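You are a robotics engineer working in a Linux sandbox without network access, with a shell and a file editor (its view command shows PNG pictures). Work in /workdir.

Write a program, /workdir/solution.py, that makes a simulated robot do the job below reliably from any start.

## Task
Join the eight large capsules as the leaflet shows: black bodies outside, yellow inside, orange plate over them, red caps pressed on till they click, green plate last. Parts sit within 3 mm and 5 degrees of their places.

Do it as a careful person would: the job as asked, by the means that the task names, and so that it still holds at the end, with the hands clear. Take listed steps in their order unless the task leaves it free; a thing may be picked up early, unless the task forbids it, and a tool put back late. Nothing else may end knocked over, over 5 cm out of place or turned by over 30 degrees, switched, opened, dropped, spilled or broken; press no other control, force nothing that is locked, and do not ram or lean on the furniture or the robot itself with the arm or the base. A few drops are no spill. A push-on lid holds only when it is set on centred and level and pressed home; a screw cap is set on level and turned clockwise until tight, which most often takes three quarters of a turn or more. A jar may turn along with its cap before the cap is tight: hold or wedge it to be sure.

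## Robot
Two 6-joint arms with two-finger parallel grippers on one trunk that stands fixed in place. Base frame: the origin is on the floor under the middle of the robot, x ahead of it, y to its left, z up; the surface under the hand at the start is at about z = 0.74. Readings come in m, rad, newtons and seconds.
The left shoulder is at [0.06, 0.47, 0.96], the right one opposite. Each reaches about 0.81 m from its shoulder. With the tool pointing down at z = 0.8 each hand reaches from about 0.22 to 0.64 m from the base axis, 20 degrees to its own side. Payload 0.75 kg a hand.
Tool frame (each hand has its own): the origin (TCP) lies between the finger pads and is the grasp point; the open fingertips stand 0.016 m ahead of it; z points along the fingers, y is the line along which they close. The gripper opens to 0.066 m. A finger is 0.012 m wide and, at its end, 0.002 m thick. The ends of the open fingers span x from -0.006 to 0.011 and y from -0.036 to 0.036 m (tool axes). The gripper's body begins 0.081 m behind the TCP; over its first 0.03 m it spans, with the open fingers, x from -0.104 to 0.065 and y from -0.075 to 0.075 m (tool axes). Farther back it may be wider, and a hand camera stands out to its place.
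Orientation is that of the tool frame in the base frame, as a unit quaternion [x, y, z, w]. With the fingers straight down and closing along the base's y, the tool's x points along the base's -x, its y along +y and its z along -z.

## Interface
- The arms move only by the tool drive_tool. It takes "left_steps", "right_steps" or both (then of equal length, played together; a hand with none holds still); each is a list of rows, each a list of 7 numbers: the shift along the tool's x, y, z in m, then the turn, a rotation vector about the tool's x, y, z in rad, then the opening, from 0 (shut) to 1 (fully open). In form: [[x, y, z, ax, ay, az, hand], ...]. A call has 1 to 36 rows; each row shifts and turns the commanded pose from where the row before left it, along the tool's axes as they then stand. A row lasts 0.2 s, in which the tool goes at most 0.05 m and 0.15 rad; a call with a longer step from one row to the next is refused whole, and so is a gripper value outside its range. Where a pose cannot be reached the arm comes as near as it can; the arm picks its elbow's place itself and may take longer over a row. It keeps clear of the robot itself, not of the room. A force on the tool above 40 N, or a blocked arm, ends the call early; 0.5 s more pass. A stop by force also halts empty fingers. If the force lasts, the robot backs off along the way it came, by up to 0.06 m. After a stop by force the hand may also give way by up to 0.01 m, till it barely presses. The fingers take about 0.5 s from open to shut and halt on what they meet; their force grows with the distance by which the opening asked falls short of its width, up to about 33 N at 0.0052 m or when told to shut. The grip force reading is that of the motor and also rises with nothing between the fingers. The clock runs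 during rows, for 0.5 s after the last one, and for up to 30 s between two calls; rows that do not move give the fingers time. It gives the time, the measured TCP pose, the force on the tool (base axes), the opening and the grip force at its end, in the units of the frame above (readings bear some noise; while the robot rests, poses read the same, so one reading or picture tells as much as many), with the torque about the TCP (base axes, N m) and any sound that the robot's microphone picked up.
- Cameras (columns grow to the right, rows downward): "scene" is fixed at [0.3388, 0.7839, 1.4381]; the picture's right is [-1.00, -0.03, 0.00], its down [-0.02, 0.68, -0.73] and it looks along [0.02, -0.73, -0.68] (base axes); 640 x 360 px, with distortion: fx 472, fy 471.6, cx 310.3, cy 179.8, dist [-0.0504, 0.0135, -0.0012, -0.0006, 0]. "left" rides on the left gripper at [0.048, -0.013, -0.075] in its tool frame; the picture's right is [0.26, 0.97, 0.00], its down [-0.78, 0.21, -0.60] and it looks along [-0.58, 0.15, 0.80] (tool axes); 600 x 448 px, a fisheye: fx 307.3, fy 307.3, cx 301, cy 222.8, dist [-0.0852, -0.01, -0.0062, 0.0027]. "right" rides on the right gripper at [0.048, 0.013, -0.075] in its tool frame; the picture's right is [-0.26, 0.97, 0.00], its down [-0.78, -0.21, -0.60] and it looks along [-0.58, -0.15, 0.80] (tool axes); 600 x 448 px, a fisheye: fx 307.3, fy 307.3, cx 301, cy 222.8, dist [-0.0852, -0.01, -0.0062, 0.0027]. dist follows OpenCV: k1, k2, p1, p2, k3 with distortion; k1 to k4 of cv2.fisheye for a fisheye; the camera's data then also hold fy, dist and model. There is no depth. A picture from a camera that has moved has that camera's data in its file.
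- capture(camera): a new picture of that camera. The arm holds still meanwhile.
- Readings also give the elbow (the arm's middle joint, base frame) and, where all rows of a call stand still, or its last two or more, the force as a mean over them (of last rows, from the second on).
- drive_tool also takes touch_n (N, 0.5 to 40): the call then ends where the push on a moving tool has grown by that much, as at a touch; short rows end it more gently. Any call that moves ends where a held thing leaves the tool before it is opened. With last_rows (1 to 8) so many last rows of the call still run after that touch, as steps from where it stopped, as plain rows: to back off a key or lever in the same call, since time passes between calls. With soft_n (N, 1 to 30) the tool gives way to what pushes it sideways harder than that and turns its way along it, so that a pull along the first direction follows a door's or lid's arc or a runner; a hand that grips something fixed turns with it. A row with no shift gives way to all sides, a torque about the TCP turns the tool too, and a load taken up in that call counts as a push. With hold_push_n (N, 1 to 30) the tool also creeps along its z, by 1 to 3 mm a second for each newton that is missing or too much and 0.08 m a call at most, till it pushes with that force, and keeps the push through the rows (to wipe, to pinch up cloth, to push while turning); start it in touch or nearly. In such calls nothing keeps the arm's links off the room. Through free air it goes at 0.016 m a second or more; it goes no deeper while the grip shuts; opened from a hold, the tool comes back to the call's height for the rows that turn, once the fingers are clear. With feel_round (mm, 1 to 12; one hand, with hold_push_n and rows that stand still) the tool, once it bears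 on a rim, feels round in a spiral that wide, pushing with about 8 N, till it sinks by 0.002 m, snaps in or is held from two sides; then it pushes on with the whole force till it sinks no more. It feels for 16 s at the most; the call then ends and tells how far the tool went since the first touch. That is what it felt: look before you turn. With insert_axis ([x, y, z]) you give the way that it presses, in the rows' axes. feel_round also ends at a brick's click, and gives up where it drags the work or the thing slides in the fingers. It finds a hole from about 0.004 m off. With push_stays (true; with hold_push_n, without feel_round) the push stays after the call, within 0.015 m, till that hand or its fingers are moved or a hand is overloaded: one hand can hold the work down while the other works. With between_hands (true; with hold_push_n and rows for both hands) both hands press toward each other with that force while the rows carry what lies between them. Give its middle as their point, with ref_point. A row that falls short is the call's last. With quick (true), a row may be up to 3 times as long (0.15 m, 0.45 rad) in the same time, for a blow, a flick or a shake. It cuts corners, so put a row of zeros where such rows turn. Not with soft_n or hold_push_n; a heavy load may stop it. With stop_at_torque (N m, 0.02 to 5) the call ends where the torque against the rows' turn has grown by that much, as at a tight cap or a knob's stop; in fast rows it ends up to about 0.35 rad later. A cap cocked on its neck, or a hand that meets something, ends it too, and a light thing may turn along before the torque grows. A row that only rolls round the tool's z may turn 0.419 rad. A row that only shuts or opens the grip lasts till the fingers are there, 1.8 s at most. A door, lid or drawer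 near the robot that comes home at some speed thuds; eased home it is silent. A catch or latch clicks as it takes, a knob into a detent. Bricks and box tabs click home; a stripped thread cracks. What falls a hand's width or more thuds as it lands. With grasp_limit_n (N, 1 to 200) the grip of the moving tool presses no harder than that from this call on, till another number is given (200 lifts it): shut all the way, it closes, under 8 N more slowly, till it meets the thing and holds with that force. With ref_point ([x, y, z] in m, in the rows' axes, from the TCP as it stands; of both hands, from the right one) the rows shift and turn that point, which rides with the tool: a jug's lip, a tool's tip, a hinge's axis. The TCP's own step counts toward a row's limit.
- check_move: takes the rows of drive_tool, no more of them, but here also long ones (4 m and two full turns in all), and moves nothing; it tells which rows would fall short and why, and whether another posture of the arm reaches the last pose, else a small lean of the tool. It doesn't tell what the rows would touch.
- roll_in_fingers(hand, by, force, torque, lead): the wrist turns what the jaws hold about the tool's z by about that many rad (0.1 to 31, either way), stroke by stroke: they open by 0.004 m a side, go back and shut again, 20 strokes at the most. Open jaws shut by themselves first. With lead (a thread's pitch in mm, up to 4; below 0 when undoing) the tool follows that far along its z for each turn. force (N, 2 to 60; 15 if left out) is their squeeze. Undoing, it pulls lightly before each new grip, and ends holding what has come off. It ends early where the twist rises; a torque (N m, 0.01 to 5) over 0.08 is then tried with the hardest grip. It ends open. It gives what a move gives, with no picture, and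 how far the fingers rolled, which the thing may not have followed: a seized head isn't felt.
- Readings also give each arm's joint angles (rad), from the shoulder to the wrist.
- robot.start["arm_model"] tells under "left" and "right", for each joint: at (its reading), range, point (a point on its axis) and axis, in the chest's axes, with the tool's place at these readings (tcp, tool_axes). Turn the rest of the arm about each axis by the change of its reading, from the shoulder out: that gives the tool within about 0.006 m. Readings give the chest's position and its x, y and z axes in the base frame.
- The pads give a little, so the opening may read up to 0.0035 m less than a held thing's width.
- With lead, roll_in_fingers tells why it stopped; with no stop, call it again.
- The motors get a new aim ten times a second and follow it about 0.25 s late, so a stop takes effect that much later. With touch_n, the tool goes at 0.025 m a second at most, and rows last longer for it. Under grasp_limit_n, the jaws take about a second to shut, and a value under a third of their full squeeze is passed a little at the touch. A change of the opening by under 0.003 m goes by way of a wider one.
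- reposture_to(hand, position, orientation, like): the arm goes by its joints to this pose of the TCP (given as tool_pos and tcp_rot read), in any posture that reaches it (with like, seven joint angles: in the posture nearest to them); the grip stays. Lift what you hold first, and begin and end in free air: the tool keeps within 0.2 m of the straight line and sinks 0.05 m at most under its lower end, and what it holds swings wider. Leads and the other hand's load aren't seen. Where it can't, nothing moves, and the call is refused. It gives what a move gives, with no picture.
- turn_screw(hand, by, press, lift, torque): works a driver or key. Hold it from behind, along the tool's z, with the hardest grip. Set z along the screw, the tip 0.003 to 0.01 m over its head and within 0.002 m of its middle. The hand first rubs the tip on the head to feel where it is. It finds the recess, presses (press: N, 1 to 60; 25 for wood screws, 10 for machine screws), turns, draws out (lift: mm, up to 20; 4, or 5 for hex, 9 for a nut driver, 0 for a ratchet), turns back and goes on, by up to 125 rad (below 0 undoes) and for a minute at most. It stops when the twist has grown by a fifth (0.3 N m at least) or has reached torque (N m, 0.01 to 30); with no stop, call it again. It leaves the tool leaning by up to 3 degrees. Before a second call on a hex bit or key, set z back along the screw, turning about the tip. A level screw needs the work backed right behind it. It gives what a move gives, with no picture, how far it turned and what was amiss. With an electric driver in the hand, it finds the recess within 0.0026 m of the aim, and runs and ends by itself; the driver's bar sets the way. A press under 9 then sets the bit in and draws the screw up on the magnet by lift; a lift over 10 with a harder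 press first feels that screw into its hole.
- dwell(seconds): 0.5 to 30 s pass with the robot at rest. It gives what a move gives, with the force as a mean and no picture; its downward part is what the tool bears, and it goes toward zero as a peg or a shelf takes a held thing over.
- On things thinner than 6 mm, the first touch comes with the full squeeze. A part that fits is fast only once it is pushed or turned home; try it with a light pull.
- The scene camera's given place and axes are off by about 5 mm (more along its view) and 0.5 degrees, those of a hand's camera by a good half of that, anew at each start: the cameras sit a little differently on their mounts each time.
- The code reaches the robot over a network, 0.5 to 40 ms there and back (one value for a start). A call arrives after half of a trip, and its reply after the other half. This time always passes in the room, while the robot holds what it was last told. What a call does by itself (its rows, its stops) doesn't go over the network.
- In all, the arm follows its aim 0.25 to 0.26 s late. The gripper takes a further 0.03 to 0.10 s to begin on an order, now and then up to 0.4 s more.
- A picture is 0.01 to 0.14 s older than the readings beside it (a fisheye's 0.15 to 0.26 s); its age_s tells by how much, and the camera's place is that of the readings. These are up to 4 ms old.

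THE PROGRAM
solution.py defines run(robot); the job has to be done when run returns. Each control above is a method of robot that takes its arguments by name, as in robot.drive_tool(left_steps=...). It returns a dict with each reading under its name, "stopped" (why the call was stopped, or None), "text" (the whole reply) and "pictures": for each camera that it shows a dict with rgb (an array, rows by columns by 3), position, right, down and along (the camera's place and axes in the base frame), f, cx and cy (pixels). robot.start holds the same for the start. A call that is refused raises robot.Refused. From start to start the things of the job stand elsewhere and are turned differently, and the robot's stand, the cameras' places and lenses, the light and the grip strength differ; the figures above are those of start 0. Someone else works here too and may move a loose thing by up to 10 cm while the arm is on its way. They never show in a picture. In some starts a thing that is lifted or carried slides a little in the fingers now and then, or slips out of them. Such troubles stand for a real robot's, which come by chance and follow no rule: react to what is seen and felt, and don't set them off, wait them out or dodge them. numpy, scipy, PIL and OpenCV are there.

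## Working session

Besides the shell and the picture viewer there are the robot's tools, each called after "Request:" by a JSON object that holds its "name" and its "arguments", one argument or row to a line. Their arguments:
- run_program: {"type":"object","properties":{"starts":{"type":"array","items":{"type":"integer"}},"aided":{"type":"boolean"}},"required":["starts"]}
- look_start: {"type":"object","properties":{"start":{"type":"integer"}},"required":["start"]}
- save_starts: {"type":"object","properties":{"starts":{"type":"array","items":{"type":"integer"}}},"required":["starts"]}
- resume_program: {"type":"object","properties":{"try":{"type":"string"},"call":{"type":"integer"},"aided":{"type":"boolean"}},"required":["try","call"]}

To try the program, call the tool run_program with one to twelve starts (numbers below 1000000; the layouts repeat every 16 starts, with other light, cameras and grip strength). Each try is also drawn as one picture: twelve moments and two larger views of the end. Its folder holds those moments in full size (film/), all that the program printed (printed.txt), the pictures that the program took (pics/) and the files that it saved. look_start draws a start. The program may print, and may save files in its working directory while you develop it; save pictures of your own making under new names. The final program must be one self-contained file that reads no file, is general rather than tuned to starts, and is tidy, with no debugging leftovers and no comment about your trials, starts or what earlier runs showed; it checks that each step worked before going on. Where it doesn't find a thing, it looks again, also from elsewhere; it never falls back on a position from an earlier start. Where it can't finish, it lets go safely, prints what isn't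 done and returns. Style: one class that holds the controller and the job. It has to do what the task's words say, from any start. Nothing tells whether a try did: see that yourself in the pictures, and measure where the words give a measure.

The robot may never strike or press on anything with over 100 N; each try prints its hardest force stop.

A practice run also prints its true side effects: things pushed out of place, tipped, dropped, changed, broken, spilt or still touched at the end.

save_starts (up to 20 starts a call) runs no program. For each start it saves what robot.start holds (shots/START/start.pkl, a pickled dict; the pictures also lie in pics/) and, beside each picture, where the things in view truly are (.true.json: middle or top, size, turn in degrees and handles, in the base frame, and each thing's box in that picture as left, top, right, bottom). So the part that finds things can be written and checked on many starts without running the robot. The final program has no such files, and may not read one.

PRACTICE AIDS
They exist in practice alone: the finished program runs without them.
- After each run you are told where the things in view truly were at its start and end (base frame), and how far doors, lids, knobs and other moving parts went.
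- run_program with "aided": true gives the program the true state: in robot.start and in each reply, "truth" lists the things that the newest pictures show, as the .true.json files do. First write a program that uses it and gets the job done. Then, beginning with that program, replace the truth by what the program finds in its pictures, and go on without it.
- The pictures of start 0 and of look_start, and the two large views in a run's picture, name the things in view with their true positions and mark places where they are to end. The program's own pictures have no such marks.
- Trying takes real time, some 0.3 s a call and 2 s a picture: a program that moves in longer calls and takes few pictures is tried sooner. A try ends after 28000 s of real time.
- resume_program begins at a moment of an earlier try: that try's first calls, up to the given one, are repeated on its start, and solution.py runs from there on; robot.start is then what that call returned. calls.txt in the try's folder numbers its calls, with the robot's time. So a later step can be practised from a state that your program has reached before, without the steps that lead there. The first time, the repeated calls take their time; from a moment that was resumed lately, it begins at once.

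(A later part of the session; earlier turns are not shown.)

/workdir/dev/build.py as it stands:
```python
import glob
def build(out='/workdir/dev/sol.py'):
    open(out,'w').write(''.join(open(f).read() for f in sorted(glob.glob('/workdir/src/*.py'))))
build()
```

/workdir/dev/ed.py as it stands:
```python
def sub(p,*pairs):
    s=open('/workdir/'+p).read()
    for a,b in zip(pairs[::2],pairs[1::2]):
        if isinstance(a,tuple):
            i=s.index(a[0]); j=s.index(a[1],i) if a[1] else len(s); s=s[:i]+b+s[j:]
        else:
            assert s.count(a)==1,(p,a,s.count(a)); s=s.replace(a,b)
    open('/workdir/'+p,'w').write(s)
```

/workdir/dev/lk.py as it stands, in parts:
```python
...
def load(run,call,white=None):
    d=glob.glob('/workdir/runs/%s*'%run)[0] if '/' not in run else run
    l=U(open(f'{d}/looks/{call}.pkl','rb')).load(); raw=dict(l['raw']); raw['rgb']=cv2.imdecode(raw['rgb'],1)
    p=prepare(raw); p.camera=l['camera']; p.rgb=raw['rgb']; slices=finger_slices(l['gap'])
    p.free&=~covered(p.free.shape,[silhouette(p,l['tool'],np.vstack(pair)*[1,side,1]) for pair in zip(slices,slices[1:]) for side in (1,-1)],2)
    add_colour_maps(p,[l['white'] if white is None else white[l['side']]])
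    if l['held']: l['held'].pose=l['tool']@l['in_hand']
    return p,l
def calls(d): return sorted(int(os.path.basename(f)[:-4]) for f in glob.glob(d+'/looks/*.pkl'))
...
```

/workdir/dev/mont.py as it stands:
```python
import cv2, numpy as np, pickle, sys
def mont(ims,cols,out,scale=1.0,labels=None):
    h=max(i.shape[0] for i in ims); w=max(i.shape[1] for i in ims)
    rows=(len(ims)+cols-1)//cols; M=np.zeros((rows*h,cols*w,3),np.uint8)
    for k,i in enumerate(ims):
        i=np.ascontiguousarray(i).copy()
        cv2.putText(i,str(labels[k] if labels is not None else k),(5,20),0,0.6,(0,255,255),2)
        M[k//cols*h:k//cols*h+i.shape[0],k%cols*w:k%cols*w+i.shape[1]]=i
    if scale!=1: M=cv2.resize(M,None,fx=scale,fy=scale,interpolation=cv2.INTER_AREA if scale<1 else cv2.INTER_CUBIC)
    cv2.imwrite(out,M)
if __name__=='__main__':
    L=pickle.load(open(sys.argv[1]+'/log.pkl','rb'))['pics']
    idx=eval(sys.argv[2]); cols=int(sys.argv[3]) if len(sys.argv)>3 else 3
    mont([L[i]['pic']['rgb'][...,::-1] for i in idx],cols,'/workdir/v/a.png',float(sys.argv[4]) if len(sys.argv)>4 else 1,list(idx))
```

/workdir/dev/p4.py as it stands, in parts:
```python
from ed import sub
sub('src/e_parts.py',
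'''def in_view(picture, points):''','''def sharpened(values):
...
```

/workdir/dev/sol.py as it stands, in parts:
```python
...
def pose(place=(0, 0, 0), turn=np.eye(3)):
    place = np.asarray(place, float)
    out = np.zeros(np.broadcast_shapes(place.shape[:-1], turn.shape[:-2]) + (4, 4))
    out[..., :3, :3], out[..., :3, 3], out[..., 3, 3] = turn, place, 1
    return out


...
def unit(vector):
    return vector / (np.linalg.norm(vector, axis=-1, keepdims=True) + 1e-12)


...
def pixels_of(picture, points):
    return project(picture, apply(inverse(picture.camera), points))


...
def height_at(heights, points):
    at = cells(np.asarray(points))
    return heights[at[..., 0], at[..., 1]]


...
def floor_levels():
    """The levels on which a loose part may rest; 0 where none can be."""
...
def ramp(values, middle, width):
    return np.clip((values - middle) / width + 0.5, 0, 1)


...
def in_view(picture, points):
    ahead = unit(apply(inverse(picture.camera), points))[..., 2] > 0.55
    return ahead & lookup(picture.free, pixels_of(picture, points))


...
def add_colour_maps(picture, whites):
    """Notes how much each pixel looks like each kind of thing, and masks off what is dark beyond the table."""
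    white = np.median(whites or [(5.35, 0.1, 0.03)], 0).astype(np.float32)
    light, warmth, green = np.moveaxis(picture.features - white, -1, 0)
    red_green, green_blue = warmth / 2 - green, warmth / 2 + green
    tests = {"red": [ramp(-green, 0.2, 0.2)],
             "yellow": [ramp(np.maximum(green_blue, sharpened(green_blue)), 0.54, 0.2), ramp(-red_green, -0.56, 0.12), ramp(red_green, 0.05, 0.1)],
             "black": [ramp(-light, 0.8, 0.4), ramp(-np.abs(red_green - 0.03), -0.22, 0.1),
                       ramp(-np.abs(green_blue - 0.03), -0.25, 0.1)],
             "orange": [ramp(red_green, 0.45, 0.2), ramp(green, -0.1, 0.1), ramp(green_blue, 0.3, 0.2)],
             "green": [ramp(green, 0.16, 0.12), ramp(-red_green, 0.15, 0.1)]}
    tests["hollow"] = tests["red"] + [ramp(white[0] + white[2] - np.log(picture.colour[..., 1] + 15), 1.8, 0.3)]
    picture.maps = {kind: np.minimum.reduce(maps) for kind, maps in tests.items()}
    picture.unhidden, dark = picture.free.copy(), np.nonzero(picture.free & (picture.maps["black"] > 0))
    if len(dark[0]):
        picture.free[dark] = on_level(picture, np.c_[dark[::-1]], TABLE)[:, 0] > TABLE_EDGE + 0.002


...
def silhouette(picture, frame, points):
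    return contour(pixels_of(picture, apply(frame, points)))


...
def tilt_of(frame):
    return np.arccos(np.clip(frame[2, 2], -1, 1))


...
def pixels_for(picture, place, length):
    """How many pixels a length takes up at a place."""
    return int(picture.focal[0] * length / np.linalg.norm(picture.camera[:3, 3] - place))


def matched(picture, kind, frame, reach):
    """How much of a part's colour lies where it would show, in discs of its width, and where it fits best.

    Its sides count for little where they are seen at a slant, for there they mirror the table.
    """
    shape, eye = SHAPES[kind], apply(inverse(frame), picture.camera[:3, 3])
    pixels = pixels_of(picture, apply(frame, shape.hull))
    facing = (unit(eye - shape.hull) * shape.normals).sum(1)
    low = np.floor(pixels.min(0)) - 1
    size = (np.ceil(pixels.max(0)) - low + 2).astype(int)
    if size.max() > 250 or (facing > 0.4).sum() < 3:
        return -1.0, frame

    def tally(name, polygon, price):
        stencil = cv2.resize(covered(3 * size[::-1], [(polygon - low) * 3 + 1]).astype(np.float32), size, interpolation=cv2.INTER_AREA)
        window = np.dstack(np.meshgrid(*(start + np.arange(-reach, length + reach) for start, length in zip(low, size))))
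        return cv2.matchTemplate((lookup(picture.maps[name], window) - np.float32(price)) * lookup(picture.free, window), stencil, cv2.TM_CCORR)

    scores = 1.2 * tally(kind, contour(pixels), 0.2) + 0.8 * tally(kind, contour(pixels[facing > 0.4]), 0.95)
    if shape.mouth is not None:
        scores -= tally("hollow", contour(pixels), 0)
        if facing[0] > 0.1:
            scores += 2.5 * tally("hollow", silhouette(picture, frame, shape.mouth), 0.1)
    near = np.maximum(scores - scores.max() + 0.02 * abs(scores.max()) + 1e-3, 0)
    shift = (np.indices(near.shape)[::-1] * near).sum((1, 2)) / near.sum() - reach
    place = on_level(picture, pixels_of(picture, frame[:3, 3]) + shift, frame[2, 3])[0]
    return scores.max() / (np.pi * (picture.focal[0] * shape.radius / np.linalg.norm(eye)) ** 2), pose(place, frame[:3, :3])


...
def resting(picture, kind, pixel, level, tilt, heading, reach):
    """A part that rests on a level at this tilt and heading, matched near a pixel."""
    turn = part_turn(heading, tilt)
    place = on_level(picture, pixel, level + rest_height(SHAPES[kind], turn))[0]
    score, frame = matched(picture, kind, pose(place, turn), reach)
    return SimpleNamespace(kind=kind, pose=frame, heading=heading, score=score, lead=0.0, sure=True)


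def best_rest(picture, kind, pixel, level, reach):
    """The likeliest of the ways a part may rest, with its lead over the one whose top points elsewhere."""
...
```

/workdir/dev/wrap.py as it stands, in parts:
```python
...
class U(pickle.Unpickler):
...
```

```bash
cd /workdir; for n in 34 37 45 39 40 44; do echo "== $n"; grep -v "look sc" runs/033_start$n/dev.log | tail -9 | cut -c1-260; done; echo; grep -B3 -A22 "held thing left" runs/033_start43/dev.log | cut -c1-250 | head -50
```

```text
== 34
 973  1662   is_seated False sc 14 sh 0.12 true-est(0.0,0.0,-0.5) tilt 0/0
 975  1666   is_seated False sc 16 sh 0.12 true-est(0.0,0.0,-0.5) tilt 0/0
 975  1666 SETBACK do_step the green part is not in its seat
 976  1667 STEP 17 green
 976  1667 SEARCH green
1009  1756   found ['(0.0,-4.0,791.0)']
1012  1768   inspect (-0.1,0.2,791.4) lead 0.00 true-est(0.1,-0.2,-1.4) tilt 0/1
1014  1771   is_seated True sc 50 sh 0.35 true-est(0.0,0.0,-0.5) tilt 0/0
1014  1771   seated true-est(0.0,0.0,-0.5) tilt 0/0
== 37
 921  1584   is_seated False sc 22 sh 0.15 true-est(0.0,0.0,-0.5) tilt 0/0
 923  1589   is_seated False sc 16 sh 0.14 true-est(0.0,0.0,-0.5) tilt 0/0
 923  1589 SETBACK do_step the green part is not in its seat
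 924  1591 STEP 17 green
 924  1591 SEARCH green
 957  1679   found ['(-4.0,0.0,791.0)']
 960  1692   inspect (-0.6,0.2,790.2) lead 0.00 true-est(0.6,-0.2,-0.2) tilt 0/0
 962  1695   is_seated True sc 47 sh 0.34 true-est(0.0,0.0,-0.5) tilt 0/0
 962  1695   seated true-est(0.0,0.0,-0.5) tilt 0/0
== 45
 977  1612   is_seated False sc 18 sh 0.15 true-est(0.0,0.0,-0.5) tilt 0/0
 979  1614   is_seated False sc 17 sh 0.13 true-est(0.0,0.0,-0.5) tilt 0/0
 982  1624   is_seated False sc 22 sh 0.15 true-est(0.0,0.0,-0.5) tilt 0/0
 984  1630   is_seated False sc 20 sh 0.13 true-est(0.0,0.0,-0.5) tilt 0/0
 984  1630 SETBACK do_step the green part is not in its seat
 985  1632 STEP 17 green
 987  1636   inspect (0.4,-0.6,790.0) lead 0.00 true-est(-0.4,0.6,0.0) tilt 0/1
 989  1638   is_seated True sc 60 sh 0.42 true-est(0.0,0.0,-0.5) tilt 0/0
 989  1638   seated true-est(0.0,0.0,-0.5) tilt 0/0
== 39
1164  1935   is_seated False sc 53 sh 0.39 true-est(0.0,0.0,8.5) tilt 5/0
1166  1939   is_seated False sc 49 sh 0.40 true-est(0.0,0.0,8.5) tilt 5/0
1166  1939   PRESS (0.2,-1.4,799.2) tilt 5.0
1173  1947   settle n 3 (-0.4,-0.7,-0.5)
1183  1959    pressed False P2[7, 7, 0] P4[1, -1, 3] P7[-10, -10, 12] P10[-10, -10, 17] P13[-6, -6, 19]
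1185  1961   is_seated False sc 23 sh 0.18 true-est(-1.0,0.0,-0.5) tilt 0/0
1188  1971   is_seated False sc 36 sh 0.25 true-est(-1.0,0.0,-0.5) tilt 0/0
1190  1978   is_seated True sc 38 sh 0.29 true-est(-1.0,0.0,-0.5) tilt 0/0
1190  1978   seated true-est(-1.0,0.0,-0.5) tilt 0/0
== 40
1266  2142   is_seated False sc 66 sh 0.49 true-est(0.0,1.0,8.5) tilt 5/0
1268  2147   is_seated False sc 53 sh 0.47 true-est(0.0,1.0,8.5) tilt 5/0
1268  2147   PRESS (-0.3,-0.2,800.6) tilt 5.6
1279  2165   settle n 7 (-1.1,-1.0,-0.2)
1289  2177    pressed False P2[7, -7, 3] P4[-6, 5, 5] P7[-7, 7, 6] P10[-6, 5, 5] P13[-8, 8, 14]
1291  2180   is_seated False sc 31 sh 0.24 true-est(0.0,1.0,-0.5) tilt 0/0
1293  2182   is_seated False sc 36 sh 0.27 true-est(0.0,1.0,-0.5) tilt 0/0
1295  2189   is_seated True sc 30 sh 0.27 true-est(0.0,1.0,-0.5) tilt 0/0
1295  2189   seated true-est(0.0,1.0,-0.5) tilt 0/0
== 44
 852  1384   is_seated False sc 61 sh 0.44 true-est(0.0,0.0,9.5) tilt 5/0
 854  1386   is_seated False sc 59 sh 0.42 true-est(0.0,0.0,9.5) tilt 5/0
 854  1386   PRESS (0.2,0.6,799.4) tilt 5.3
 862  1402   settle n 3 (-0.4,0.7,0.2)
 872  1414    pressed False P2[8, -6, -1] P4[4, -3, 6] P7[2, 0, 6] P10[-11, 9, 16] P13[-10, 9, 18]
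 874  1417   is_seated False sc 31 sh 0.25 true-est(0.0,0.0,-0.5) tilt 0/0
 876  1419   is_seated False sc 38 sh 0.30 true-est(0.0,0.0,-0.5) tilt 0/0
 878  1425   is_seated True sc 44 sh 0.32 true-est(0.0,0.0,-0.5) tilt 0/0
 878  1425   seated true-est(0.0,0.0,-0.5) tilt 0/0

 811  1355    look sc 10 sh 0.54 step (0.1,-0.0,0.0)
 811  1355   confirm sc 45 sh 0.35 moved (0.3,-0.1,0.5) true-est(-0.2,0.3,-1.1) tilt 0/0
 813  1358   settle n 2 (0.4,-0.1,0.5)
   #817 ['stopped in row 10 (right hand): the held thing left the tool; the commanded pose is now the measured one']
 817  1365 SETBACK do_step the right arm was stopped: stopped in row 10 (right hand): the held thing left the tool; the commanded pose is now the measured one
 817  1365 SETBACK check_grip the green part is not in the right hand
 819  1368 STEP 17 green
 819  1368 SEARCH green
 821  1370   found ['(104.0,-304.0,765.0)']
 823  1374   is_seated False sc 0.37 true-est(0.0,1.0,0.5) tilt 0/0
 827  1384    look sc 1 sh 0.08 step (0.1,-0.0,0.0)
 827  1384   inspect (105.4,-304.6,758.3) lead 0.00 true-est(-0.4,0.6,-0.3) tilt 0/0
 827  1384   route right cost 0.3 final pitch -20
 829  1392   confirm sc 58 sh 0.40 moved (-0.6,0.1,0.5) true-est(0.2,0.5,-0.8) tilt 0/0
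 831  1395   settle n 1 (-0.3,-0.9,1.7)
 833  1396    look sc 11 sh 0.57 step (0.1,-0.0,0.0)
 833  1396   confirm sc 45 sh 0.35 moved (0.0,-0.2,0.0) true-est(0.2,0.6,-0.8) tilt 0/0
 834  1398   settle n 1 (0.9,0.1,0.3)
 839  1404   hold gap 56.7 sc 46 sh 0.36 chg (-0.3,-0.0,-0.5) [ 0.1  0.5 -0.4] true-est(1.5,0.6,-0.2) tilt 0/0
 842  1415   hold gap 56.7 sc 44 sh 0.35 chg (0.9,0.0,0.3) [-0.2 -0.3 -0.1] true-est(-0.1,0.1,0.2) tilt 1/0
 844  1416   hold gap 56.7 sc 46 sh 0.36 chg (-0.0,-0.0,-0.0) [-0.1  0.  -0.1] true-est(0.1,-0.5,-0.3) tilt 1/0
 846  1419   settle n 2 (0.6,0.1,0.5)
 855  1430   lower left 14.0  (1.8,1.0,35.6)-0 (0.3,-0.1,29.3)0 (-0.1,-0.6,25.2)1 (0.6,-0.1,23.6)-2 (0.5,-0.5,18.5)1 (0.5,-0.3,14.7)3 (0.8,0.5,14.3)8 P2[0, 2, 8] (0.8,0.5,14.2)8 P4[0, 2, 9] (1.0,0.5,14.3)9 P7[0, 2, 10] (0.4,-0.4,14.0)10
 861  1437   lower left 12.2  (0.1,0.6,16.0)-2 (0.9,0.3,14.6)5 (1.0,0.8,13.3)11 P2[7, 5, 4] (1.0,-0.5,13.2)4 P4[-2, 0, 7] (0.3,-0.5,12.6)7 P7[0, 2, 10] (0.3,-0.5,12.2)10
 866  1443   lower left 1.1  (0.2,-0.3,13.2)-4 (0.1,-0.3,10.2)2 (-0.3,-0.6,5.0)2 (1.0,0.5,2.3)2 (-0.3,-0.3,1.1)2
 870  1447   is_seated True sc 51 sh 0.37 true-est(0.0,-1.0,-0.5) tilt 0/0
 870  1447   seated true-est(0.0,-1.0,-0.5) tilt 0/0
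```

```bash
cd /workdir; cat dev/lk.py; ls runs/033_start42/looks | sort -n | tail -70 | tr '\n' ' '; ls runs/033_start42/state* | sed 's/.*state_//' | sort -n | tail -12 | tr '\n' ' '; ls dev
```

```text
"""lk.py RUN call,call,... [cols scale crop] : overlays of believed things on looks"""
import build,sys
from wrap import *
from mont import mont
def load(run,call,white=None):
    d=glob.glob('/workdir/runs/%s*'%run)[0] if '/' not in run else run
    l=U(open(f'{d}/looks/{call}.pkl','rb')).load(); raw=dict(l['raw']); raw['rgb']=cv2.imdecode(raw['rgb'],1)
    p=prepare(raw); p.camera=l['camera']; p.rgb=raw['rgb']; slices=finger_slices(l['gap'])
    p.free&=~covered(p.free.shape,[silhouette(p,l['tool'],np.vstack(pair)*[1,side,1]) for pair in zip(slices,slices[1:]) for side in (1,-1)],2)
    add_colour_maps(p,[l['white'] if white is None else white[l['side']]])
    if l['held']: l['held'].pose=l['tool']@l['in_hand']
    return p,l
def calls(d): return sorted(int(os.path.basename(f)[:-4]) for f in glob.glob(d+'/looks/*.pkl'))
def whites(d):
    W={'left':[],'right':[]}
    for c in calls(d)[:14]:
        p,l=load(d,c); W[l['side']]+=board_colour(p)
    return {k:np.median(v,0) for k,v in W.items()}
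def draw(p,l,scale=1,extra=(),over=True):
    im=cv2.resize(p.rgb,None,fx=scale,fy=scale,interpolation=cv2.INTER_CUBIC)
    def poly(px,c): cv2.polylines(im,[np.rint(((px+.5)*scale-.5)*16).astype(np.int32)],True,c,1,cv2.LINE_AA,4)
    if over:
        for t in l['things']+([l['held']] if l['held'] else [])+list(extra):
            if unit(apply(inverse(p.camera),t.pose[:3,3]))[2]<0.4: continue
            if t.kind in PLATES:
                for q in pixels_of(p,apply(t.pose,t.shape.edges[:,:3])): cv2.circle(im,tuple(np.rint((q+.5)*scale-.5).astype(int).tolist()),1,(0,255,255),-1)
            else: poly(silhouette(p,t.pose,t.shape.hull),(0,255,255))
    return im
if __name__=='__main__':
    cv2.imwrite('/workdir/v/a.png',np.zeros((8,8),np.uint8))
    a=sys.argv; cols=int(a[3]) if len(a)>3 else 2; sc=float(a[4]) if len(a)>4 else 1; crop=eval(a[5]) if len(a)>5 else None; ims=[]
    for c in a[2].split(','):
        p,l=load(a[1],c.strip('n')); im=draw(p,l,sc,over='n' not in c)
        if crop: x0,y0,x1,y1=(int(v*sc) for v in crop); im=im[y0:y1,x0:x1].copy()
        cv2.putText(im,c,(4,14),0,0.5,(255,0,255),1); ims.append(im)
    while len(ims)%cols: ims.append(ims[0]*0)
    cv2.imwrite('/workdir/v/a.png',np.vstack([np.hstack(ims[i:i+cols]) for i in range(0,len(ims),cols)])[...,::-1])
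996.pkl 998.pkl 1000.pkl 1002.pkl 1004.pkl 1018.pkl 1021.pkl 1023.pkl 1025.pkl 1027.pkl 1029.pkl 1043.pkl 1045.pkl 1048.pkl 1051.pkl 1054.pkl 1056.pkl 1058.pkl 1060.pkl 1062.pkl 1064.pkl 1066.pkl 1082.pkl 1084.pkl 1086.pkl 1088.pkl 1091.pkl 1093.pkl 1095.pkl 1098.pkl 1100.pkl 1102.pkl 1104.pkl 1118.pkl 1121.pkl 1123.pkl 1126.pkl 1129.pkl 1131.pkl 1134.pkl 1137.pkl 1139.pkl 1141.pkl 1143.pkl 1158.pkl 1161.pkl 1164.pkl 1167.pkl 1170.pkl 1172.pkl 1175.pkl 1177.pkl 1179.pkl 1181.pkl 1183.pkl 1198.pkl 1200.pkl 1202.pkl 1205.pkl 1208.pkl 1210.pkl 1212.pkl 1214.pkl 1216.pkl 1219.pkl 1221.pkl 1235.pkl 1237.pkl 1239.pkl 1241.pkl 656_t965.30.pkl 689_t1016.30.pkl 727_t1081.20.pkl 786_t1185.20.pkl 878_t1337.20.pkl 914_t1393.70.pkl 949_t1453.80.pkl 1052_t1705.20.pkl 1089_t1767.30.pkl 1127_t1831.80.pkl 1168_t1908.90.pkl 1206_t1971.30.pkl __pycache__
build.py
calib1.pkl
calib1.py
calib2.py
calib3.py
calib4.py
calib5.py
cam.py
col.py
det.pkl
drv.py
e1.py
e10.py
e11.py
e12.py
e13.py
e14.py
e15.py
e16.py
e17.py
e18.py
e19.py
e2.py
e20.py
e21.py
e22.py
e23.py
e24.py
e25.py
e26.py
e27.py
e3.py
e4.py
e5.py
e6.py
e7.py
e8.py
e9.py
ed.py
edge.py
exp.py
fallback_032.py
fr1.py
fr2.py
fr3.py
fr4.py
holds.pkl
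ins.py
kin.py
lk.py
lk_new.txt
mont.py
off.py
p1.py
p2.py
p3.py
p4.py
pics.pkl
plan_test.py
prof.py
pt2.py
sol.py
st.py
stub.py
t1.py
wrap.py
```

```bash
cd /workdir; grep -v "look sc" runs/033_start35/dev.log | awk '$1>=655' | cut -c1-230 | awk 'NR<=75 || /SETBACK|STEP|inspect|route/' | head -120
```

```text
 660  1062   lower left -1.9 click (0.7,1.2,18.5)-1 (0.5,1.2,15.7)3 (-0.9,0.7,11.0)2 (-0.6,0.8,7.0)2 (1.0,1.9,4.8)2 (0.0,1.3,-0.6)2 (1.4,-0.1,-1.9)4
 664  1066   seated true-est(1.0,0.0,0.5) tilt 0/0
 664  1066 STEP 14 red
 666  1072   inspect (-220.3,-50.1,750.1) lead 1.24 true-est(-2.7,4.1,-0.1) tilt 180/152
 666  1072   no route
 666  1072 SETBACK do_step there is no way to take the red part
 667  1074 STEP 14 red
 669  1077   inspect (-142.8,-207.0,762.2) lead 0.27 true-est(-80.2,161.0,-12.2) tilt 180/0
 669  1077   route right cost 1.1 final pitch -25
 671  1080   confirm sc 0.84 moved (-0.2,-0.0,0.0) true-est(-80.0,161.0,-12.2) tilt 180/0
 673  1082   confirm sc 0.91 moved (1.2,0.0,0.0) true-est(-81.2,161.0,-12.2) tilt 180/0
 674  1083   settle n 1 (0.2,0.8,0.1)
 679  1089   hold gap 15.8 sc 14 sh 0.30 chg (-0.3,-0.3,1.8) [-0.  0. -0.] true-est(-80.7,159.0,-56.2) tilt 180/0
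 681  1096   hold gap 15.8 sc 23 sh 0.49 chg (-0.2,-0.1,0.2) [-0.   0.1 -0. ] true-est(28.0,1.5,-30.5) tilt 0/0
 683  1097   hold gap 15.8 sc 21 sh 0.45 chg (0.0,-0.1,0.0) [ 0. -0.  0.] true-est(29.3,1.6,-16.4) tilt 0/0
 686  1101   settle n 3 (0.4,0.5,0.3)
 693  1110   lower left -1.9 click (1.3,1.7,19.4)-1 (1.2,0.8,16.6)2 (-0.4,-1.0,10.7)2 (0.6,-0.2,8.2)2 (-0.7,0.4,2.5)2 (0.5,0.1,-0.2)3 (0.9,1.7,-0.3)3 (0.4,0.6,-1.9)4
 697  1114   seated true-est(28.0,1.0,0.5) tilt 0/0
 697  1114 STEP 15 red
 699  1118   inspect (-61.8,-352.2,750.2) lead 0.22 true-est(48.8,298.2,44.8) tilt 0/0
 699  1118   route right cost 1.1 final pitch -29
 702  1127   confirm sc 0.94 moved (-0.1,-0.4,0.0) true-est(49.0,298.6,44.8) tilt 0/0
 704  1130   confirm sc 0.82 moved (0.0,-0.0,0.0) true-est(48.9,298.6,44.8) tilt 0/0
 705  1131   settle n 1 (-1.0,0.4,0.0)
 710  1137   hold gap 15.5 sc 16 sh 0.34 chg (-0.6,0.0,0.1) [0. 0. 0.] true-est(49.0,297.4,-13.9) tilt 0/0
 713  1148   hold gap 15.5 sc 15 sh 0.32 chg (-0.1,-0.1,0.3) [-0. -0. -0.] true-est(27.1,1.4,-29.8) tilt 0/0
 715  1149   hold gap 15.5 sc 18 sh 0.39 chg (-0.1,-0.1,0.2) [-0. -0. -0.] true-est(27.8,2.1,-18.4) tilt 0/0
 716  1151   settle n 1 (-0.3,-0.1,-0.3)
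 721  1157   lower left 0.1 click (0.5,1.1,18.8)-0 (1.3,0.8,16.5)2 (1.2,1.2,12.5)3 (1.3,1.4,9.1)2 (0.7,0.1,3.6)2 (1.2,0.6,0.1)3
 725  1161   seated true-est(29.0,1.0,0.5) tilt 0/0
 725  1161 STEP 16 red
 727  1166   inspect (-222.3,-41.1,750.1) lead 0.16 true-est(-0.7,-4.9,-0.1) tilt 180/152
 727  1166   no route
 727  1166   FETCH
 732  1175   settle n 1 (0.5,-0.6,0.7)
 741  1190 STEP 16 red
 743  1192   inspect (-222.9,-45.3,750.1) lead 1.35 true-est(1.9,3.3,-0.1) tilt 180/152
 743  1192   no route
 743  1192   FETCH
 747  1197   settle n 0 (-0.7,-0.4,-1.0)
 756  1213 STEP 16 red
 756  1213 SEARCH red
 793  1319   inspect (22.9,-337.2,756.0) lead 0.00 true-est(0.1,1.2,-0.0) tilt 6/5
 793  1319   found ['(-221.3,-44.2,753.1)']
 797  1327   inspect (-217.2,-46.5,750.2) lead 0.18 true-est(0.2,-0.5,-0.2) tilt 180/0
 797  1327   route right cost 1.1 final pitch -35
 799  1331   confirm sc 0.19 moved (0.0,0.0,0.0) true-est(0.2,-0.5,-0.2) tilt 180/0
 801  1333   confirm sc 0.13 moved (0.0,0.0,0.0) true-est(0.2,-0.5,-0.2) tilt 180/0
 803  1336   settle n 2 (0.8,-0.4,1.8)
 808  1342   hold gap 15.6 sc 6 sh 0.14 chg (4.2,-0.0,-6.0) [-0.   0.1 -0. ] true-est(0.1,0.2,-7.5) tilt 179/0
 811  1354   hold gap 15.6 sc 12 sh 0.27 chg (-0.5,0.0,-0.2) [ 0. -0.  0.] true-est(-0.2,-0.3,-6.9) tilt 180/0
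 813  1355   hold gap 15.6 sc 9 sh 0.20 chg (-0.0,0.0,-0.1) [ 0. -0.  0.] true-est(0.4,0.3,-7.0) tilt 179/0
 817  1361   settle n 4 (0.8,0.4,1.1)
 819  1363   lower left 19.4  (1.4,1.6,20.1)1 (1.6,2.0,19.7)6 (2.5,2.7,19.4)6
 821  1364   hold gap 15.6 sc 8 sh 0.18 chg (0.0,0.0,-0.0) [ 0. -0.  0.] true-est(0.7,0.0,-7.2) tilt 179/0
 823  1366   hold gap 15.6 sc 8 sh 0.18 chg (0.0,-0.0,-0.1) [ 0. -0.  0.] true-est(0.2,-0.0,-6.6) tilt 179/0
 824  1367   settle n 1 (-0.0,0.6,0.5)
 826  1370   lower left 19.1  (0.6,1.8,19.5)1 (0.9,2.1,19.5)5 (1.5,2.4,19.1)6
 828  1371   hold gap 15.6 sc 8 sh 0.19 chg (0.0,0.0,-0.0) [ 0. -0.  0.] true-est(0.2,0.2,-6.6) tilt 179/0
 830  1372   hold gap 15.6 sc 8 sh 0.18 chg (0.0,-0.0,-0.1) [ 0. -0.  0.] true-est(0.6,0.5,-6.5) tilt 179/1
 832  1375   settle n 2 (0.5,0.3,0.6)
 834  1377   lower left 18.9  (1.1,1.5,19.6)1 (1.5,1.4,19.2)5 (1.7,1.7,18.9)7
 836  1379   hold gap 15.6 sc 9 sh 0.19 chg (0.0,-0.0,0.0) [ 0. -0.  0.] true-est(0.6,0.7,-6.5) tilt 179/0
 838  1380   hold gap 15.6 sc 10 sh 0.22 chg (-0.1,0.0,0.1) [ 0. -0.  0.] true-est(0.4,0.8,-7.3) tilt 179/0
 840  1383   settle n 2 (-0.2,-0.3,0.5)
 842  1385   lower left 19.3  (0.4,0.9,19.6)1 (0.7,1.4,19.2)6 (0.9,2.3,19.3)6
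 844  1387   hold gap 15.6 sc 12 sh 0.26 chg (-0.0,0.0,0.0) [ 0. -0.  0.] true-est(1.0,0.2,-6.6) tilt 180/0
 846  1388   hold gap 15.6 sc 8 sh 0.18 chg (0.1,-0.0,-0.1) [0. 0. 0.] true-est(0.8,1.1,-6.4) tilt 179/0
 847  1390   settle n 1 (0.0,0.5,0.4)
 849  1392   lower left 18.9  (0.6,1.6,19.4)-0 (0.4,2.2,19.1)5 (0.6,2.9,18.9)6
 851  1393   hold gap 15.6 sc 8 sh 0.18 chg (0.0,0.0,0.1) [ 0. -0.  0.] true-est(0.2,1.0,-6.1) tilt 179/0
 853  1395   hold gap 15.6 sc 10 sh 0.22 chg (-0.1,0.0,-0.1) [0. 0. 0.] true-est(0.8,0.7,-6.2) tilt 179/0
 858  1402   settle n 5 (-0.1,0.1,0.3)
 860  1404   lower left 18.8  (0.6,1.3,19.3)2 (0.7,2.3,19.2)5 (1.3,2.4,18.8)8
 862  1405   hold gap 15.6 sc 10 sh 0.22 chg (0.0,0.0,0.0) [0. 0. 0.] true-est(0.5,0.7,-6.3) tilt 179/0
 898  1443 SETBACK do_step the red part does not go into its place
 968  1516 SETBACK set_aside the red part does not go into its place
 975  1533 STEP 16 red
 977  1536   inspect (-160.4,-0.8,762.2) lead 0.19 true-est(0.4,-0.2,-0.2) tilt 180/0
 977  1536   route right cost 1.2 final pitch -35
1090  1670 SETBACK do_step the red part does not go into its place
1101  1685 STEP 16 red
1103  1687   inspect (-135.7,-88.1,762.2) lead 0.19 true-est(-0.3,0.1,-0.2) tilt 180/0
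1103  1687   route right cost 1.1 final pitch -35
1105  1690 SETBACK do_step the red part has moved
1106  1691 STEP 16 red
1108  1693   inspect (-135.9,-88.1,762.2) lead 0.19 true-est(-0.1,0.1,-0.2) tilt 180/0
1108  1693   route right cost 1.1 final pitch -35
1110  1696 SETBACK do_step the red part has moved
1111  1698 STEP 16 red
1113  1700   inspect (-135.8,-87.9,762.2) lead 0.20 true-est(-0.2,-0.1,-0.2) tilt 180/0
1113  1700   route right cost 1.1 final pitch -35
1115  1702 SETBACK do_step the red part has moved
1116  1704 STEP 16 red
1118  1706   inspect (-135.8,-87.7,762.2) lead 0.20 true-est(-0.2,-0.3,-0.2) tilt 180/0
1118  1706   route right cost 1.1 final pitch -35
1120  1709 SETBACK do_step the red part has moved
1121  1710 STEP 16 red
1123  1713   inspect (-135.9,-88.0,762.2) lead 0.20 true-est(-0.1,-0.0,-0.2) tilt 180/0
1123  1713   route right cost 1.1 final pitch -35
1125  1716 SETBACK do_step the red part has moved
```

```bash
cd /workdir/dev; cat > cr.py <<'E'
"""cr.py RUN call,... : crops round the nearest-to-centre loose red thing with maps"""
import sys
from lk import *
def crops(run,cs,place=None,sc=4,r=32):
    rows=[]
    for c in cs:
        p,l=load(run,c)
        t=[t for t in l['things'] if t.kind=='red' and not t.seated]
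        pl=min((x.pose[:3,3] for x in t),key=lambda q:np.linalg.norm(q-p.camera[:3,3])) if place is None else place
        u,v=pixels_of(p,pl).astype(int); sl=np.s_[max(v-r,0):v+r,max(u-r,0):u+r]
        ims=[p.rgb[sl]]+[np.dstack([(p.maps[k][sl]*255).astype(np.uint8)]*3) for k in ('red','hollow')]
        im=np.vstack([cv2.resize(i,(2*r*sc,2*r*sc),interpolation=cv2.INTER_CUBIC) for i in ims]); cv2.putText(im,str(c),(4,14),0,0.5,(255,0,255),1); rows.append(im)
        print(c,'white',l['white'].round(2).tolist(),'G',p.rgb[sl][r-2:r+3,r-2:r+3].reshape(-1,3).mean(0))
    cv2.imwrite('/workdir/v/a.png',np.hstack(rows)[...,::-1])
if __name__=='__main__': crops(sys.argv[1],sys.argv[2].split(','),sc=3)
E
python cr.py 033_start35 666,727,743,797,977,1103,699
```

```text
666 white [5.489999771118164, 0.23000000417232513, 0.019999999552965164] G [183.1 106.2  72.1]
727 white [5.489999771118164, 0.23000000417232513, 0.019999999552965164] G [113.1  26.3  19.8]
743 white [5.489999771118164, 0.23000000417232513, 0.019999999552965164] G [75.6 15.8  8.4]
797 white [5.510000228881836, 0.20999999344348907, 0.029999999329447746] G [122.   49.8  41.4]
977 white [5.510000228881836, 0.20999999344348907, 0.029999999329447746] G [134.9  56.4  47. ]
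1103 white [5.510000228881836, 0.20999999344348907, 0.029999999329447746] G [166.6  91.1  78.2]
699 white [5.489999771118164, 0.23000000417232513, 0.019999999552965164] G [245.9 119.7 104.4]
```

View /workdir/v/a.png

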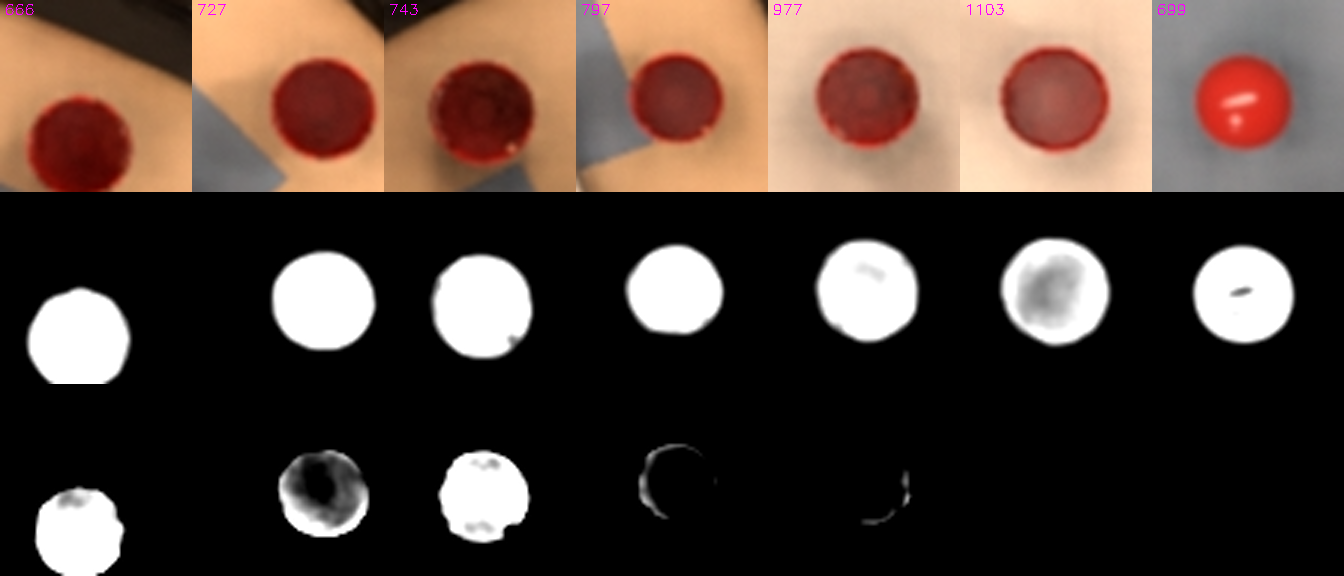

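```bash
cd /workdir/dev; cat > e28.py <<'E'
"""collect close-ups of caps with truth"""
from lk import *
out=[]
for d in sorted(glob.glob('/workdir/runs/02[4-9]*')+glob.glob('/workdir/runs/03[0-3]*')):
    if not os.path.isdir(d+'/looks'): continue
    for c in calls(d):
        try: l=U(open(f'{d}/looks/{c}.pkl','rb')).load()
        except Exception: continue
        if l.get('caller')!='view' or not l['truth']: continue
        eye=l['camera'][:3,3]
        for t in l['truth']:
            if t['name']!='large red cap': continue
            q=np.array(t['centre'])-l['O']; s=eye-q
            if q[2]<0.78 and np.linalg.norm(s)<0.2 and unit(s)[2]>0.88: out.append((d,c,q,t['tilt'],t))
pickle.dump(out,open('caps.pkl','wb'))
from collections import Counter
print(len(out),Counter(int(round(o[3]/9)*9) for o in out)); print(out[0][4])
E
time python e28.py
```

```text
551 Counter({0: 464, 117: 33, 90: 23, 180: 22, 153: 9})
{'name': 'large red cap', 'centre': [0.594, 0.04, 0.762], 'size': [0.017, 0.017, 0.02], 'yaw': 129.0, 'tilt': 0, 'foot_top_z': [0.752, 0.772]}
real	0m4.050s
user	0m1.609s
sys	0m1.496s
```

```bash
cd /workdir/dev; cat > e29.py <<'E'
from lk import *
data=pickle.load(open('caps.pkl','rb')); cache={}; rows=[]; tiles={}
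for d,c,q,tilt,t in data:
    p,l=load(d,c)
    if not in_view(p,q[None]+[[0,0,0],[.009,0,0],[-.009,0,0],[0,.009,0],[0,-.009,0]]).all(): continue
    u,v=pixels_of(p,q); r=pixels_for(p,q,0.014)
    if min(u,v)<r+1 or u>598-r or v>446-r: continue
    sl=np.s_[int(v)-r:int(v)+r,int(u)-r:int(u)+r]; m=cv2.erode((p.maps['red'][sl]>0.5).astype(np.uint8),np.ones((3,3)))>0
    if m.sum()<50: continue
    col=p.colour[sl][m]; w=np.exp(l['white'][0])-15
    rows.append((tilt,*np.percentile((col[:,0]-col[:,1])/w,[25,50,75]),np.median(col[:,0])/w,np.median(col[:,1])/w,w,d[-11:],c))
    tiles[len(rows)-1]=cv2.resize(p.rgb[sl],(64,64))
pickle.dump((rows,tiles),open('e29.pkl','wb'))
a=np.array([r[:7] for r in rows]); np.set_printoptions(precision=2)
for lo,hi in ((0,20),(80,100),(100,130),(140,165),(170,181)):
    b=a[(a[:,0]>=lo)&(a[:,0]<hi)]; print(lo,len(b),'R-G med',np.percentile(b[:,2],[0,2,10,50,90,100]),'R',np.percentile(b[:,4],[0,2,10,50,90,100]),'G',np.percentile(b[:,5],[0,10,50,90,100]))
up=[i for i in np.argsort(a[:,2]) if a[i,0]<20][:20]; dn=[i for i in np.argsort(-a[:,2]) if a[i,0]>170][:20]; md=[i for i in range(len(a)) if 140<a[i,0]<165][:20]; ly=[i for i in range(len(a)) if 80<a[i,0]<130][::2][:20]
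im=np.vstack([np.hstack([tiles[i] for i in g]+[tiles[0]*0]*(20-len(g))) for g in (up,dn,md,ly)]); cv2.imwrite('/workdir/v/a.png',im[...,::-1])
E
time python e29.py
```

```text
0 398 R-G med [0.38 0.44 0.5  0.57 0.64 0.76] R [0.55 0.64 0.71 0.8  0.89 1.03] G [0.15 0.19 0.22 0.24 0.3 ]
80 22 R-G med [0.45 0.46 0.48 0.56 0.62 0.63] R [0.61 0.63 0.67 0.77 0.87 0.91] G [0.15 0.16 0.2  0.24 0.25]
100 29 R-G med [0.42 0.43 0.46 0.53 0.65 0.66] R [0.59 0.61 0.66 0.75 0.87 0.94] G [0.16 0.17 0.21 0.23 0.25]
140 9 R-G med [0.21 0.22 0.26 0.31 0.33 0.35] R [0.23 0.24 0.3  0.38 0.39 0.41] G [0.02 0.03 0.05 0.07 0.07]
170 18 R-G med [0.2  0.21 0.26 0.32 0.35 0.36] R [0.35 0.35 0.36 0.46 0.65 0.67] G [0.04 0.06 0.16 0.31 0.32]
real	0m17.233s
user	0m19.806s
sys	0m0.424s
```

View /workdir/v/a.png

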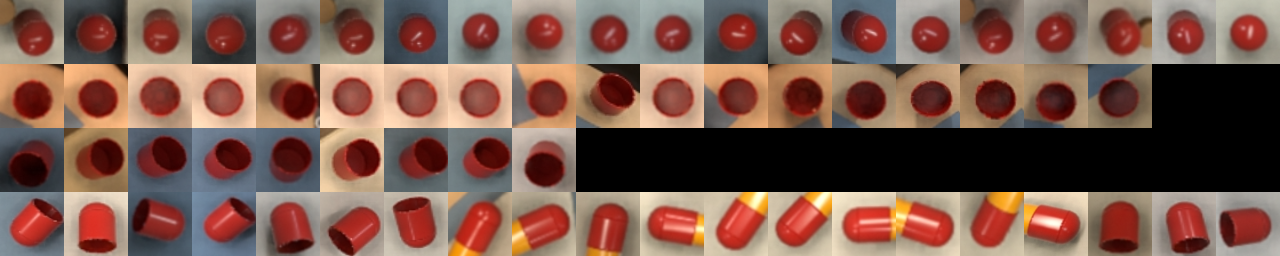

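```bash
cd /workdir/dev; cat > e30.py <<'E'
"""evaluate best_rest on cap close-ups"""
from lk import *
import sol
from collections import Counter
data=pickle.load(open('caps.pkl','rb')); floor=floor_levels(); res=[]
rows=pickle.load(open('e29.pkl','rb'))[0]; dull={(r[7],r[8]) for r in rows if r[0]<20 and r[2]<0.51}
for k,(d,c,q,tilt,t) in enumerate(data):
    if 80<tilt<100 or tilt<20 and (d[-11:],c) not in dull and k%8: continue
    p,l=load(d,c)
    if not in_view(p,q[None]+[[0,0,0],[.011,0,0],[-.011,0,0],[0,.011,0],[0,-.011,0]]).all(): continue
    px=pixels_of(p,q); level=float(height_at(floor,q))
    if abs(t['foot_top_z'][0]-level)>0.003: continue
    b=best_rest(p,'red',px,level,int(pixels_for(p,q,0.0084)*1.2)+1)
    e=np.degrees(tilt_of(b.pose)); err=np.linalg.norm((b.pose[:3,3]-q)[:2])*1e3; res.append((tilt,e,err,b.lead,b.score))
    if abs(e-tilt)>12 or b.lead<0.1 and tilt<20 or '-v' in sys.argv and tilt>140: print(d[-11:],c,tilt,'->%d err %.1f lead %.2f score %.2f view %d'%(e,err,b.lead,b.score,np.degrees(np.arccos(unit(p.camera[:3,3]-q)[2]))))
a=np.array(res); np.set_printoptions(precision=2)
for lo,hi in ((0,20),(100,130),(140,165),(170,181)):
    b=a[(a[:,0]>=lo)&(a[:,0]<hi)]; ok=np.abs(b[:,0]-b[:,1])<12; print(lo,len(b),'ok',ok.sum(),'err',np.percentile(b[ok,2],[50,90,100]),'lead',np.percentile(b[ok,3],[0,10,50]),'score',np.percentile(b[ok,4],[0,10,50]))
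E
time python e30.py
python - <<'E'
from lk import *
p,l=load('033_start35',666); q=np.array([-.223,-.046,.75]); px=pixels_of(p,q); print(unit(p.camera[:3,3]-q).round(2).tolist())
for tilt in (np.pi,2.67):
    print(tilt,[round(float(resting(p,'red',px,.74,tilt,h,20).score),2) for h in np.arange(12)*np.pi/6])
E
```

```text
024_start14 818 0 ->0 err 0.8 lead 0.06 score 0.96 view 23
/024_start5 1643 180 ->152 err 5.4 lead 0.07 score 0.78 view 3
027_start19 528 0 ->0 err 1.3 lead 0.09 score 0.96 view 27
027_start19 698 180 ->152 err 3.5 lead 0.08 score 0.81 view 2
030_start19 554 180 ->152 err 5.4 lead 0.71 score 1.40 view 6
030_start31 513 0 ->0 err 0.9 lead 0.07 score 0.95 view 20
033_start33 627 0 ->0 err 0.5 lead 0.09 score 0.92 view 25
033_start35 666 180 ->152 err 5.1 lead 0.01 score 1.71 view 3
033_start35 727 180 ->152 err 5.0 lead 0.14 score 1.09 view 3
033_start35 743 180 ->152 err 3.9 lead 0.02 score 1.71 view 0
033_start35 797 180 ->0 err 0.5 lead 0.18 score 0.90 view 1
033_start35 977 180 ->0 err 0.4 lead 0.18 score 0.93 view 0
033_start35 1103 180 ->0 err 0.3 lead 0.19 score 0.72 view 0
033_start35 1108 180 ->0 err 0.1 lead 0.19 score 0.68 view 0
033_start35 1113 180 ->0 err 0.2 lead 0.20 score 0.72 view 0
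033_start35 1118 180 ->0 err 0.4 lead 0.19 score 0.66 view 0
033_start35 1123 180 ->0 err 0.2 lead 0.20 score 0.70 view 0
033_start40 347 0 ->0 err 0.6 lead 0.03 score 0.73 view 19
033_start44 631 0 ->0 err 0.9 lead 0.07 score 0.97 view 20
0 107 ok 107 err [0.37 0.85 2.2 ] lead [0.03 0.13 0.27] score [0.71 0.77 0.8 ]
[-0.06, -0.02, 1.0]
3.141592653589793 [1.7, 1.7, 1.7, 1.7, 1.7, 1.7, 1.7, 1.7, 1.7, 1.7, 1.7, 1.7]
2.67 [1.67, 1.67, 1.69, 1.71, 1.58, 1.49, 1.48, 1.48, 1.49, 1.6, 1.71, 1.68]Traceback (most recent call last):
  File "/workdir/dev/e30.py", line 18, in <module>
    b=a[(a[:,0]>=lo)&(a[:,0]<hi)]; ok=np.abs(b[:,0]-b[:,1])<12; print(lo,len(b),'ok',ok.sum(),'err',np.percentile(b[ok,2],[50,90,100]),'lead',np.percentile(b[ok,3],[0,10,50]),'score',np.percentile(b[ok,4],[0,10,50]))
                                                                                                    ~~~~~~~~~~~~~^^^^^^^^^^^^^^^^^^^^^
    return _quantile_unchecked(
        a, q, axis, out, overwrite_input, method, keepdims, weights)
    return _ureduce(a,
                    func=_quantile_ureduce_func,
    ...<5 lines>...
                    overwrite_input=overwrite_input,
                    method=method)
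    r = func(a, **kwargs)
    result = _quantile(arr,
                       quantiles=q,
    ...<2 lines>...
                       out=out,
                       weights=wgt)
    slices_having_nans = np.isnan(arr[-1, ...])
                                  ~~~^^^^^^^^^
IndexError: index -1 is out of bounds for axis 0 with size 0

real	0m24.928s
user	0m25.540s
sys	0m0.147s
```

```bash
cd /workdir/dev; python - <<'E'
from ed import sub
sub('src/e_parts.py','''    tests["hollow"] = tests["red"] + [ramp(white[0] + white[2] - np.log(picture.colour[..., 1] + 15), 1.8, 0.3)]
''','''    tests["hollow"] = tests["red"] + [ramp(white[0] + white[2] - np.log(picture.colour[..., 1] + 15), 1.8, 0.3)]
    tests["dull"] = tests["red"] + [ramp((picture.colour[..., 1] - picture.colour[..., 0]) / np.exp(white[0]), -0.36, 0.08)]
''','''            scores += 2.5 * tally("hollow", silhouette(picture, frame, shape.mouth), 0.1)
''','''            scores += 2.5 * tally("hollow", silhouette(picture, frame, shape.mouth), 0.1)
        if facing[0] > 0.9:
            scores += 1.5 * tally("dull", silhouette(picture, frame, shape.mouth * [0.8, 0.8, 1]), 0.5)
''')
E
cat > e30.py <<'E'
"""evaluate best_rest on cap close-ups"""
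from lk import *
import sol
data=pickle.load(open('caps.pkl','rb')); floor=floor_levels(); res=[]
rows=pickle.load(open('e29.pkl','rb'))[0]; dull={(r[7],r[8]) for r in rows if r[0]<20 and r[2]<0.51}
S={}; inner=sol.resting
def spy(p,k,px,level,tilt,h,reach):
    r=inner(p,k,px,level,tilt,h,reach); S[tilt]=max(S.get(tilt,-9),r.score); return r
sol.resting=spy
for k,(d,c,q,tilt,t) in enumerate(data):
    if 80<tilt<100 or tilt<20 and (d[-11:],c) not in dull and k%8: continue
    p,l=load(d,c)
    if not in_view(p,q[None]+[[0,0,0],[.011,0,0],[-.011,0,0],[0,.011,0],[0,-.011,0]]).all(): continue
    px=pixels_of(p,q); level=float(height_at(floor,q))
    if abs(q[2]-.01-level)>0.003: continue
    S.clear(); b=best_rest(p,'red',px,level,int(pixels_for(p,q,0.0084)*1.2)+1)
    e=np.degrees(tilt_of(b.pose)); err=np.linalg.norm((b.pose[:3,3]-q)[:2])*1e3; res.append((tilt,e,err,b.lead,b.score))
    if abs(e-tilt)>12 or b.lead<0.08 and tilt<20 or '-v' in sys.argv and tilt>140: print(d[-11:],c,tilt,'->%d err %.1f lead %.2f view %d'%(e,err,b.lead,np.degrees(np.arccos(unit(p.camera[:3,3]-q)[2]))),['%.2f'%v for v in S.values()])
a=np.array(res); np.set_printoptions(precision=2)
for lo,hi in ((0,20),(100,130),(140,165),(170,181)):
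    b=a[(a[:,0]>=lo)&(a[:,0]<hi)]; ok=np.abs(b[:,0]-b[:,1])<12; print(lo,len(b),'ok',ok.sum(),'err',np.percentile(b[ok,2],[50,90,100]),'lead',np.percentile(b[ok,3],[0,10,50]),'score',np.percentile(b[ok,4],[0,10,50]))
E
time python e30.py -v
```

```text
024_start14 818 0 ->0 err 0.8 lead 0.06 view 23 ['0.96', '0.90', '0.68', '0.71']
/024_start3 325 180 ->152 err 6.0 lead 1.60 view 26 ['0.31', '1.45', '1.91', '1.62']
/024_start3 734 180 ->180 err 0.7 lead 1.18 view 5 ['0.43', '0.64', '1.33', '1.82']
/024_start5 1643 180 ->180 err 0.5 lead 0.49 view 3 ['0.64', '0.65', '0.78', '1.14']
027_start19 698 180 ->180 err 0.7 lead 0.46 view 2 ['0.73', '0.74', '0.81', '1.19']
027_start27 641 153 ->180 err 3.0 lead 1.31 view 1 ['0.39', '1.06', '2.15', '2.37']
027_start28 434 153 ->180 err 3.7 lead 1.25 view 1 ['0.26', '0.80', '1.83', '2.04']
027_start29 739 153 ->152 err 1.8 lead 0.87 view 11 ['0.46', '1.06', '2.26', '2.24']
027_start29 774 153 ->180 err 3.1 lead 1.09 view 1 ['0.44', '1.05', '2.03', '2.15']
030_start19 554 180 ->180 err 0.7 lead 1.10 view 6 ['0.43', '0.69', '1.78', '1.79']
030_start19 653 180 ->180 err 0.9 lead 1.46 view 2 ['0.32', '0.55', '1.55', '2.01']
030_start31 513 0 ->0 err 0.9 lead 0.07 view 20 ['0.95', '0.88', '0.66', '0.30']
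033_start35 378 180 ->152 err 5.0 lead 0.89 view 23 ['0.33', '1.46', '2.09', '1.78']
033_start35 666 180 ->180 err 0.5 lead 1.49 view 3 ['0.19', '0.46', '1.71', '1.95']
033_start35 727 180 ->180 err 0.1 lead 0.80 view 3 ['0.60', '0.63', '1.09', '1.43']
033_start35 743 180 ->180 err 0.8 lead 1.62 view 0 ['0.19', '0.46', '1.71', '2.08']
033_start35 795 180 ->180 err 0.5 lead 0.45 view 2 ['0.83', '0.77', '0.84', '1.28']
033_start35 797 180 ->180 err 0.7 lead 0.22 view 1 ['0.90', '0.72', '0.73', '1.13']
033_start35 977 180 ->180 err 0.8 lead 0.04 view 0 ['0.93', '0.75', '0.68', '0.98']
033_start35 1103 180 ->0 err 0.3 lead 0.10 view 0 ['0.72', '0.53', '0.43', '0.62']
033_start35 1108 180 ->0 err 0.1 lead 0.06 view 0 ['0.68', '0.50', '0.40', '0.63']
033_start35 1113 180 ->0 err 0.2 lead 0.08 view 0 ['0.72', '0.52', '0.42', '0.64']
033_start35 1118 180 ->0 err 0.4 lead 0.11 view 0 ['0.66', '0.47', '0.37', '0.56']
033_start35 1123 180 ->0 err 0.2 lead 0.11 view 0 ['0.70', '0.50', '0.40', '0.59']
033_start40 347 0 ->0 err 0.6 lead 0.03 view 19 ['0.73', '0.69', '0.61', '0.23']
033_start43 721 153 ->152 err 0.9 lead 1.04 view 7 ['0.32', '1.13', '2.46', '2.37']
033_start44 455 153 ->180 err 3.6 lead 1.32 view 1 ['0.24', '0.75', '1.78', '2.07']
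033_start44 631 0 ->0 err 0.9 lead 0.07 view 20 ['0.97', '0.89', '0.67', '0.31']
033_start45 638 153 ->152 err 4.4 lead 0.82 view 11 ['0.47', '1.08', '2.21', '2.15']
033_start45 677 153 ->180 err 4.5 lead 1.01 view 0 ['0.43', '1.07', '2.02', '2.08']
033_start46 360 155 ->180 err 3.3 lead 1.29 view 2 ['0.25', '0.81', '1.79', '2.10']
0 107 ok 107 err [0.37 0.85 2.2 ] lead [0.03 0.13 0.27] score [0.71 0.77 0.8 ]
100 29 ok 29 err [0.56 1.18 2.45] lead [0.26 0.41 0.5 ] score [1.34 1.4  1.46]
140 9 ok 3 err [1.83 3.86 4.36] lead [0.82 0.83 0.87] score [2.21 2.22 2.26]
170 18 ok 11 err [0.69 0.76 0.93] lead [0.04 0.22 0.8 ] score [0.98 1.13 1.43]
real	0m31.624s
user	0m32.239s
sys	0m0.158s
```

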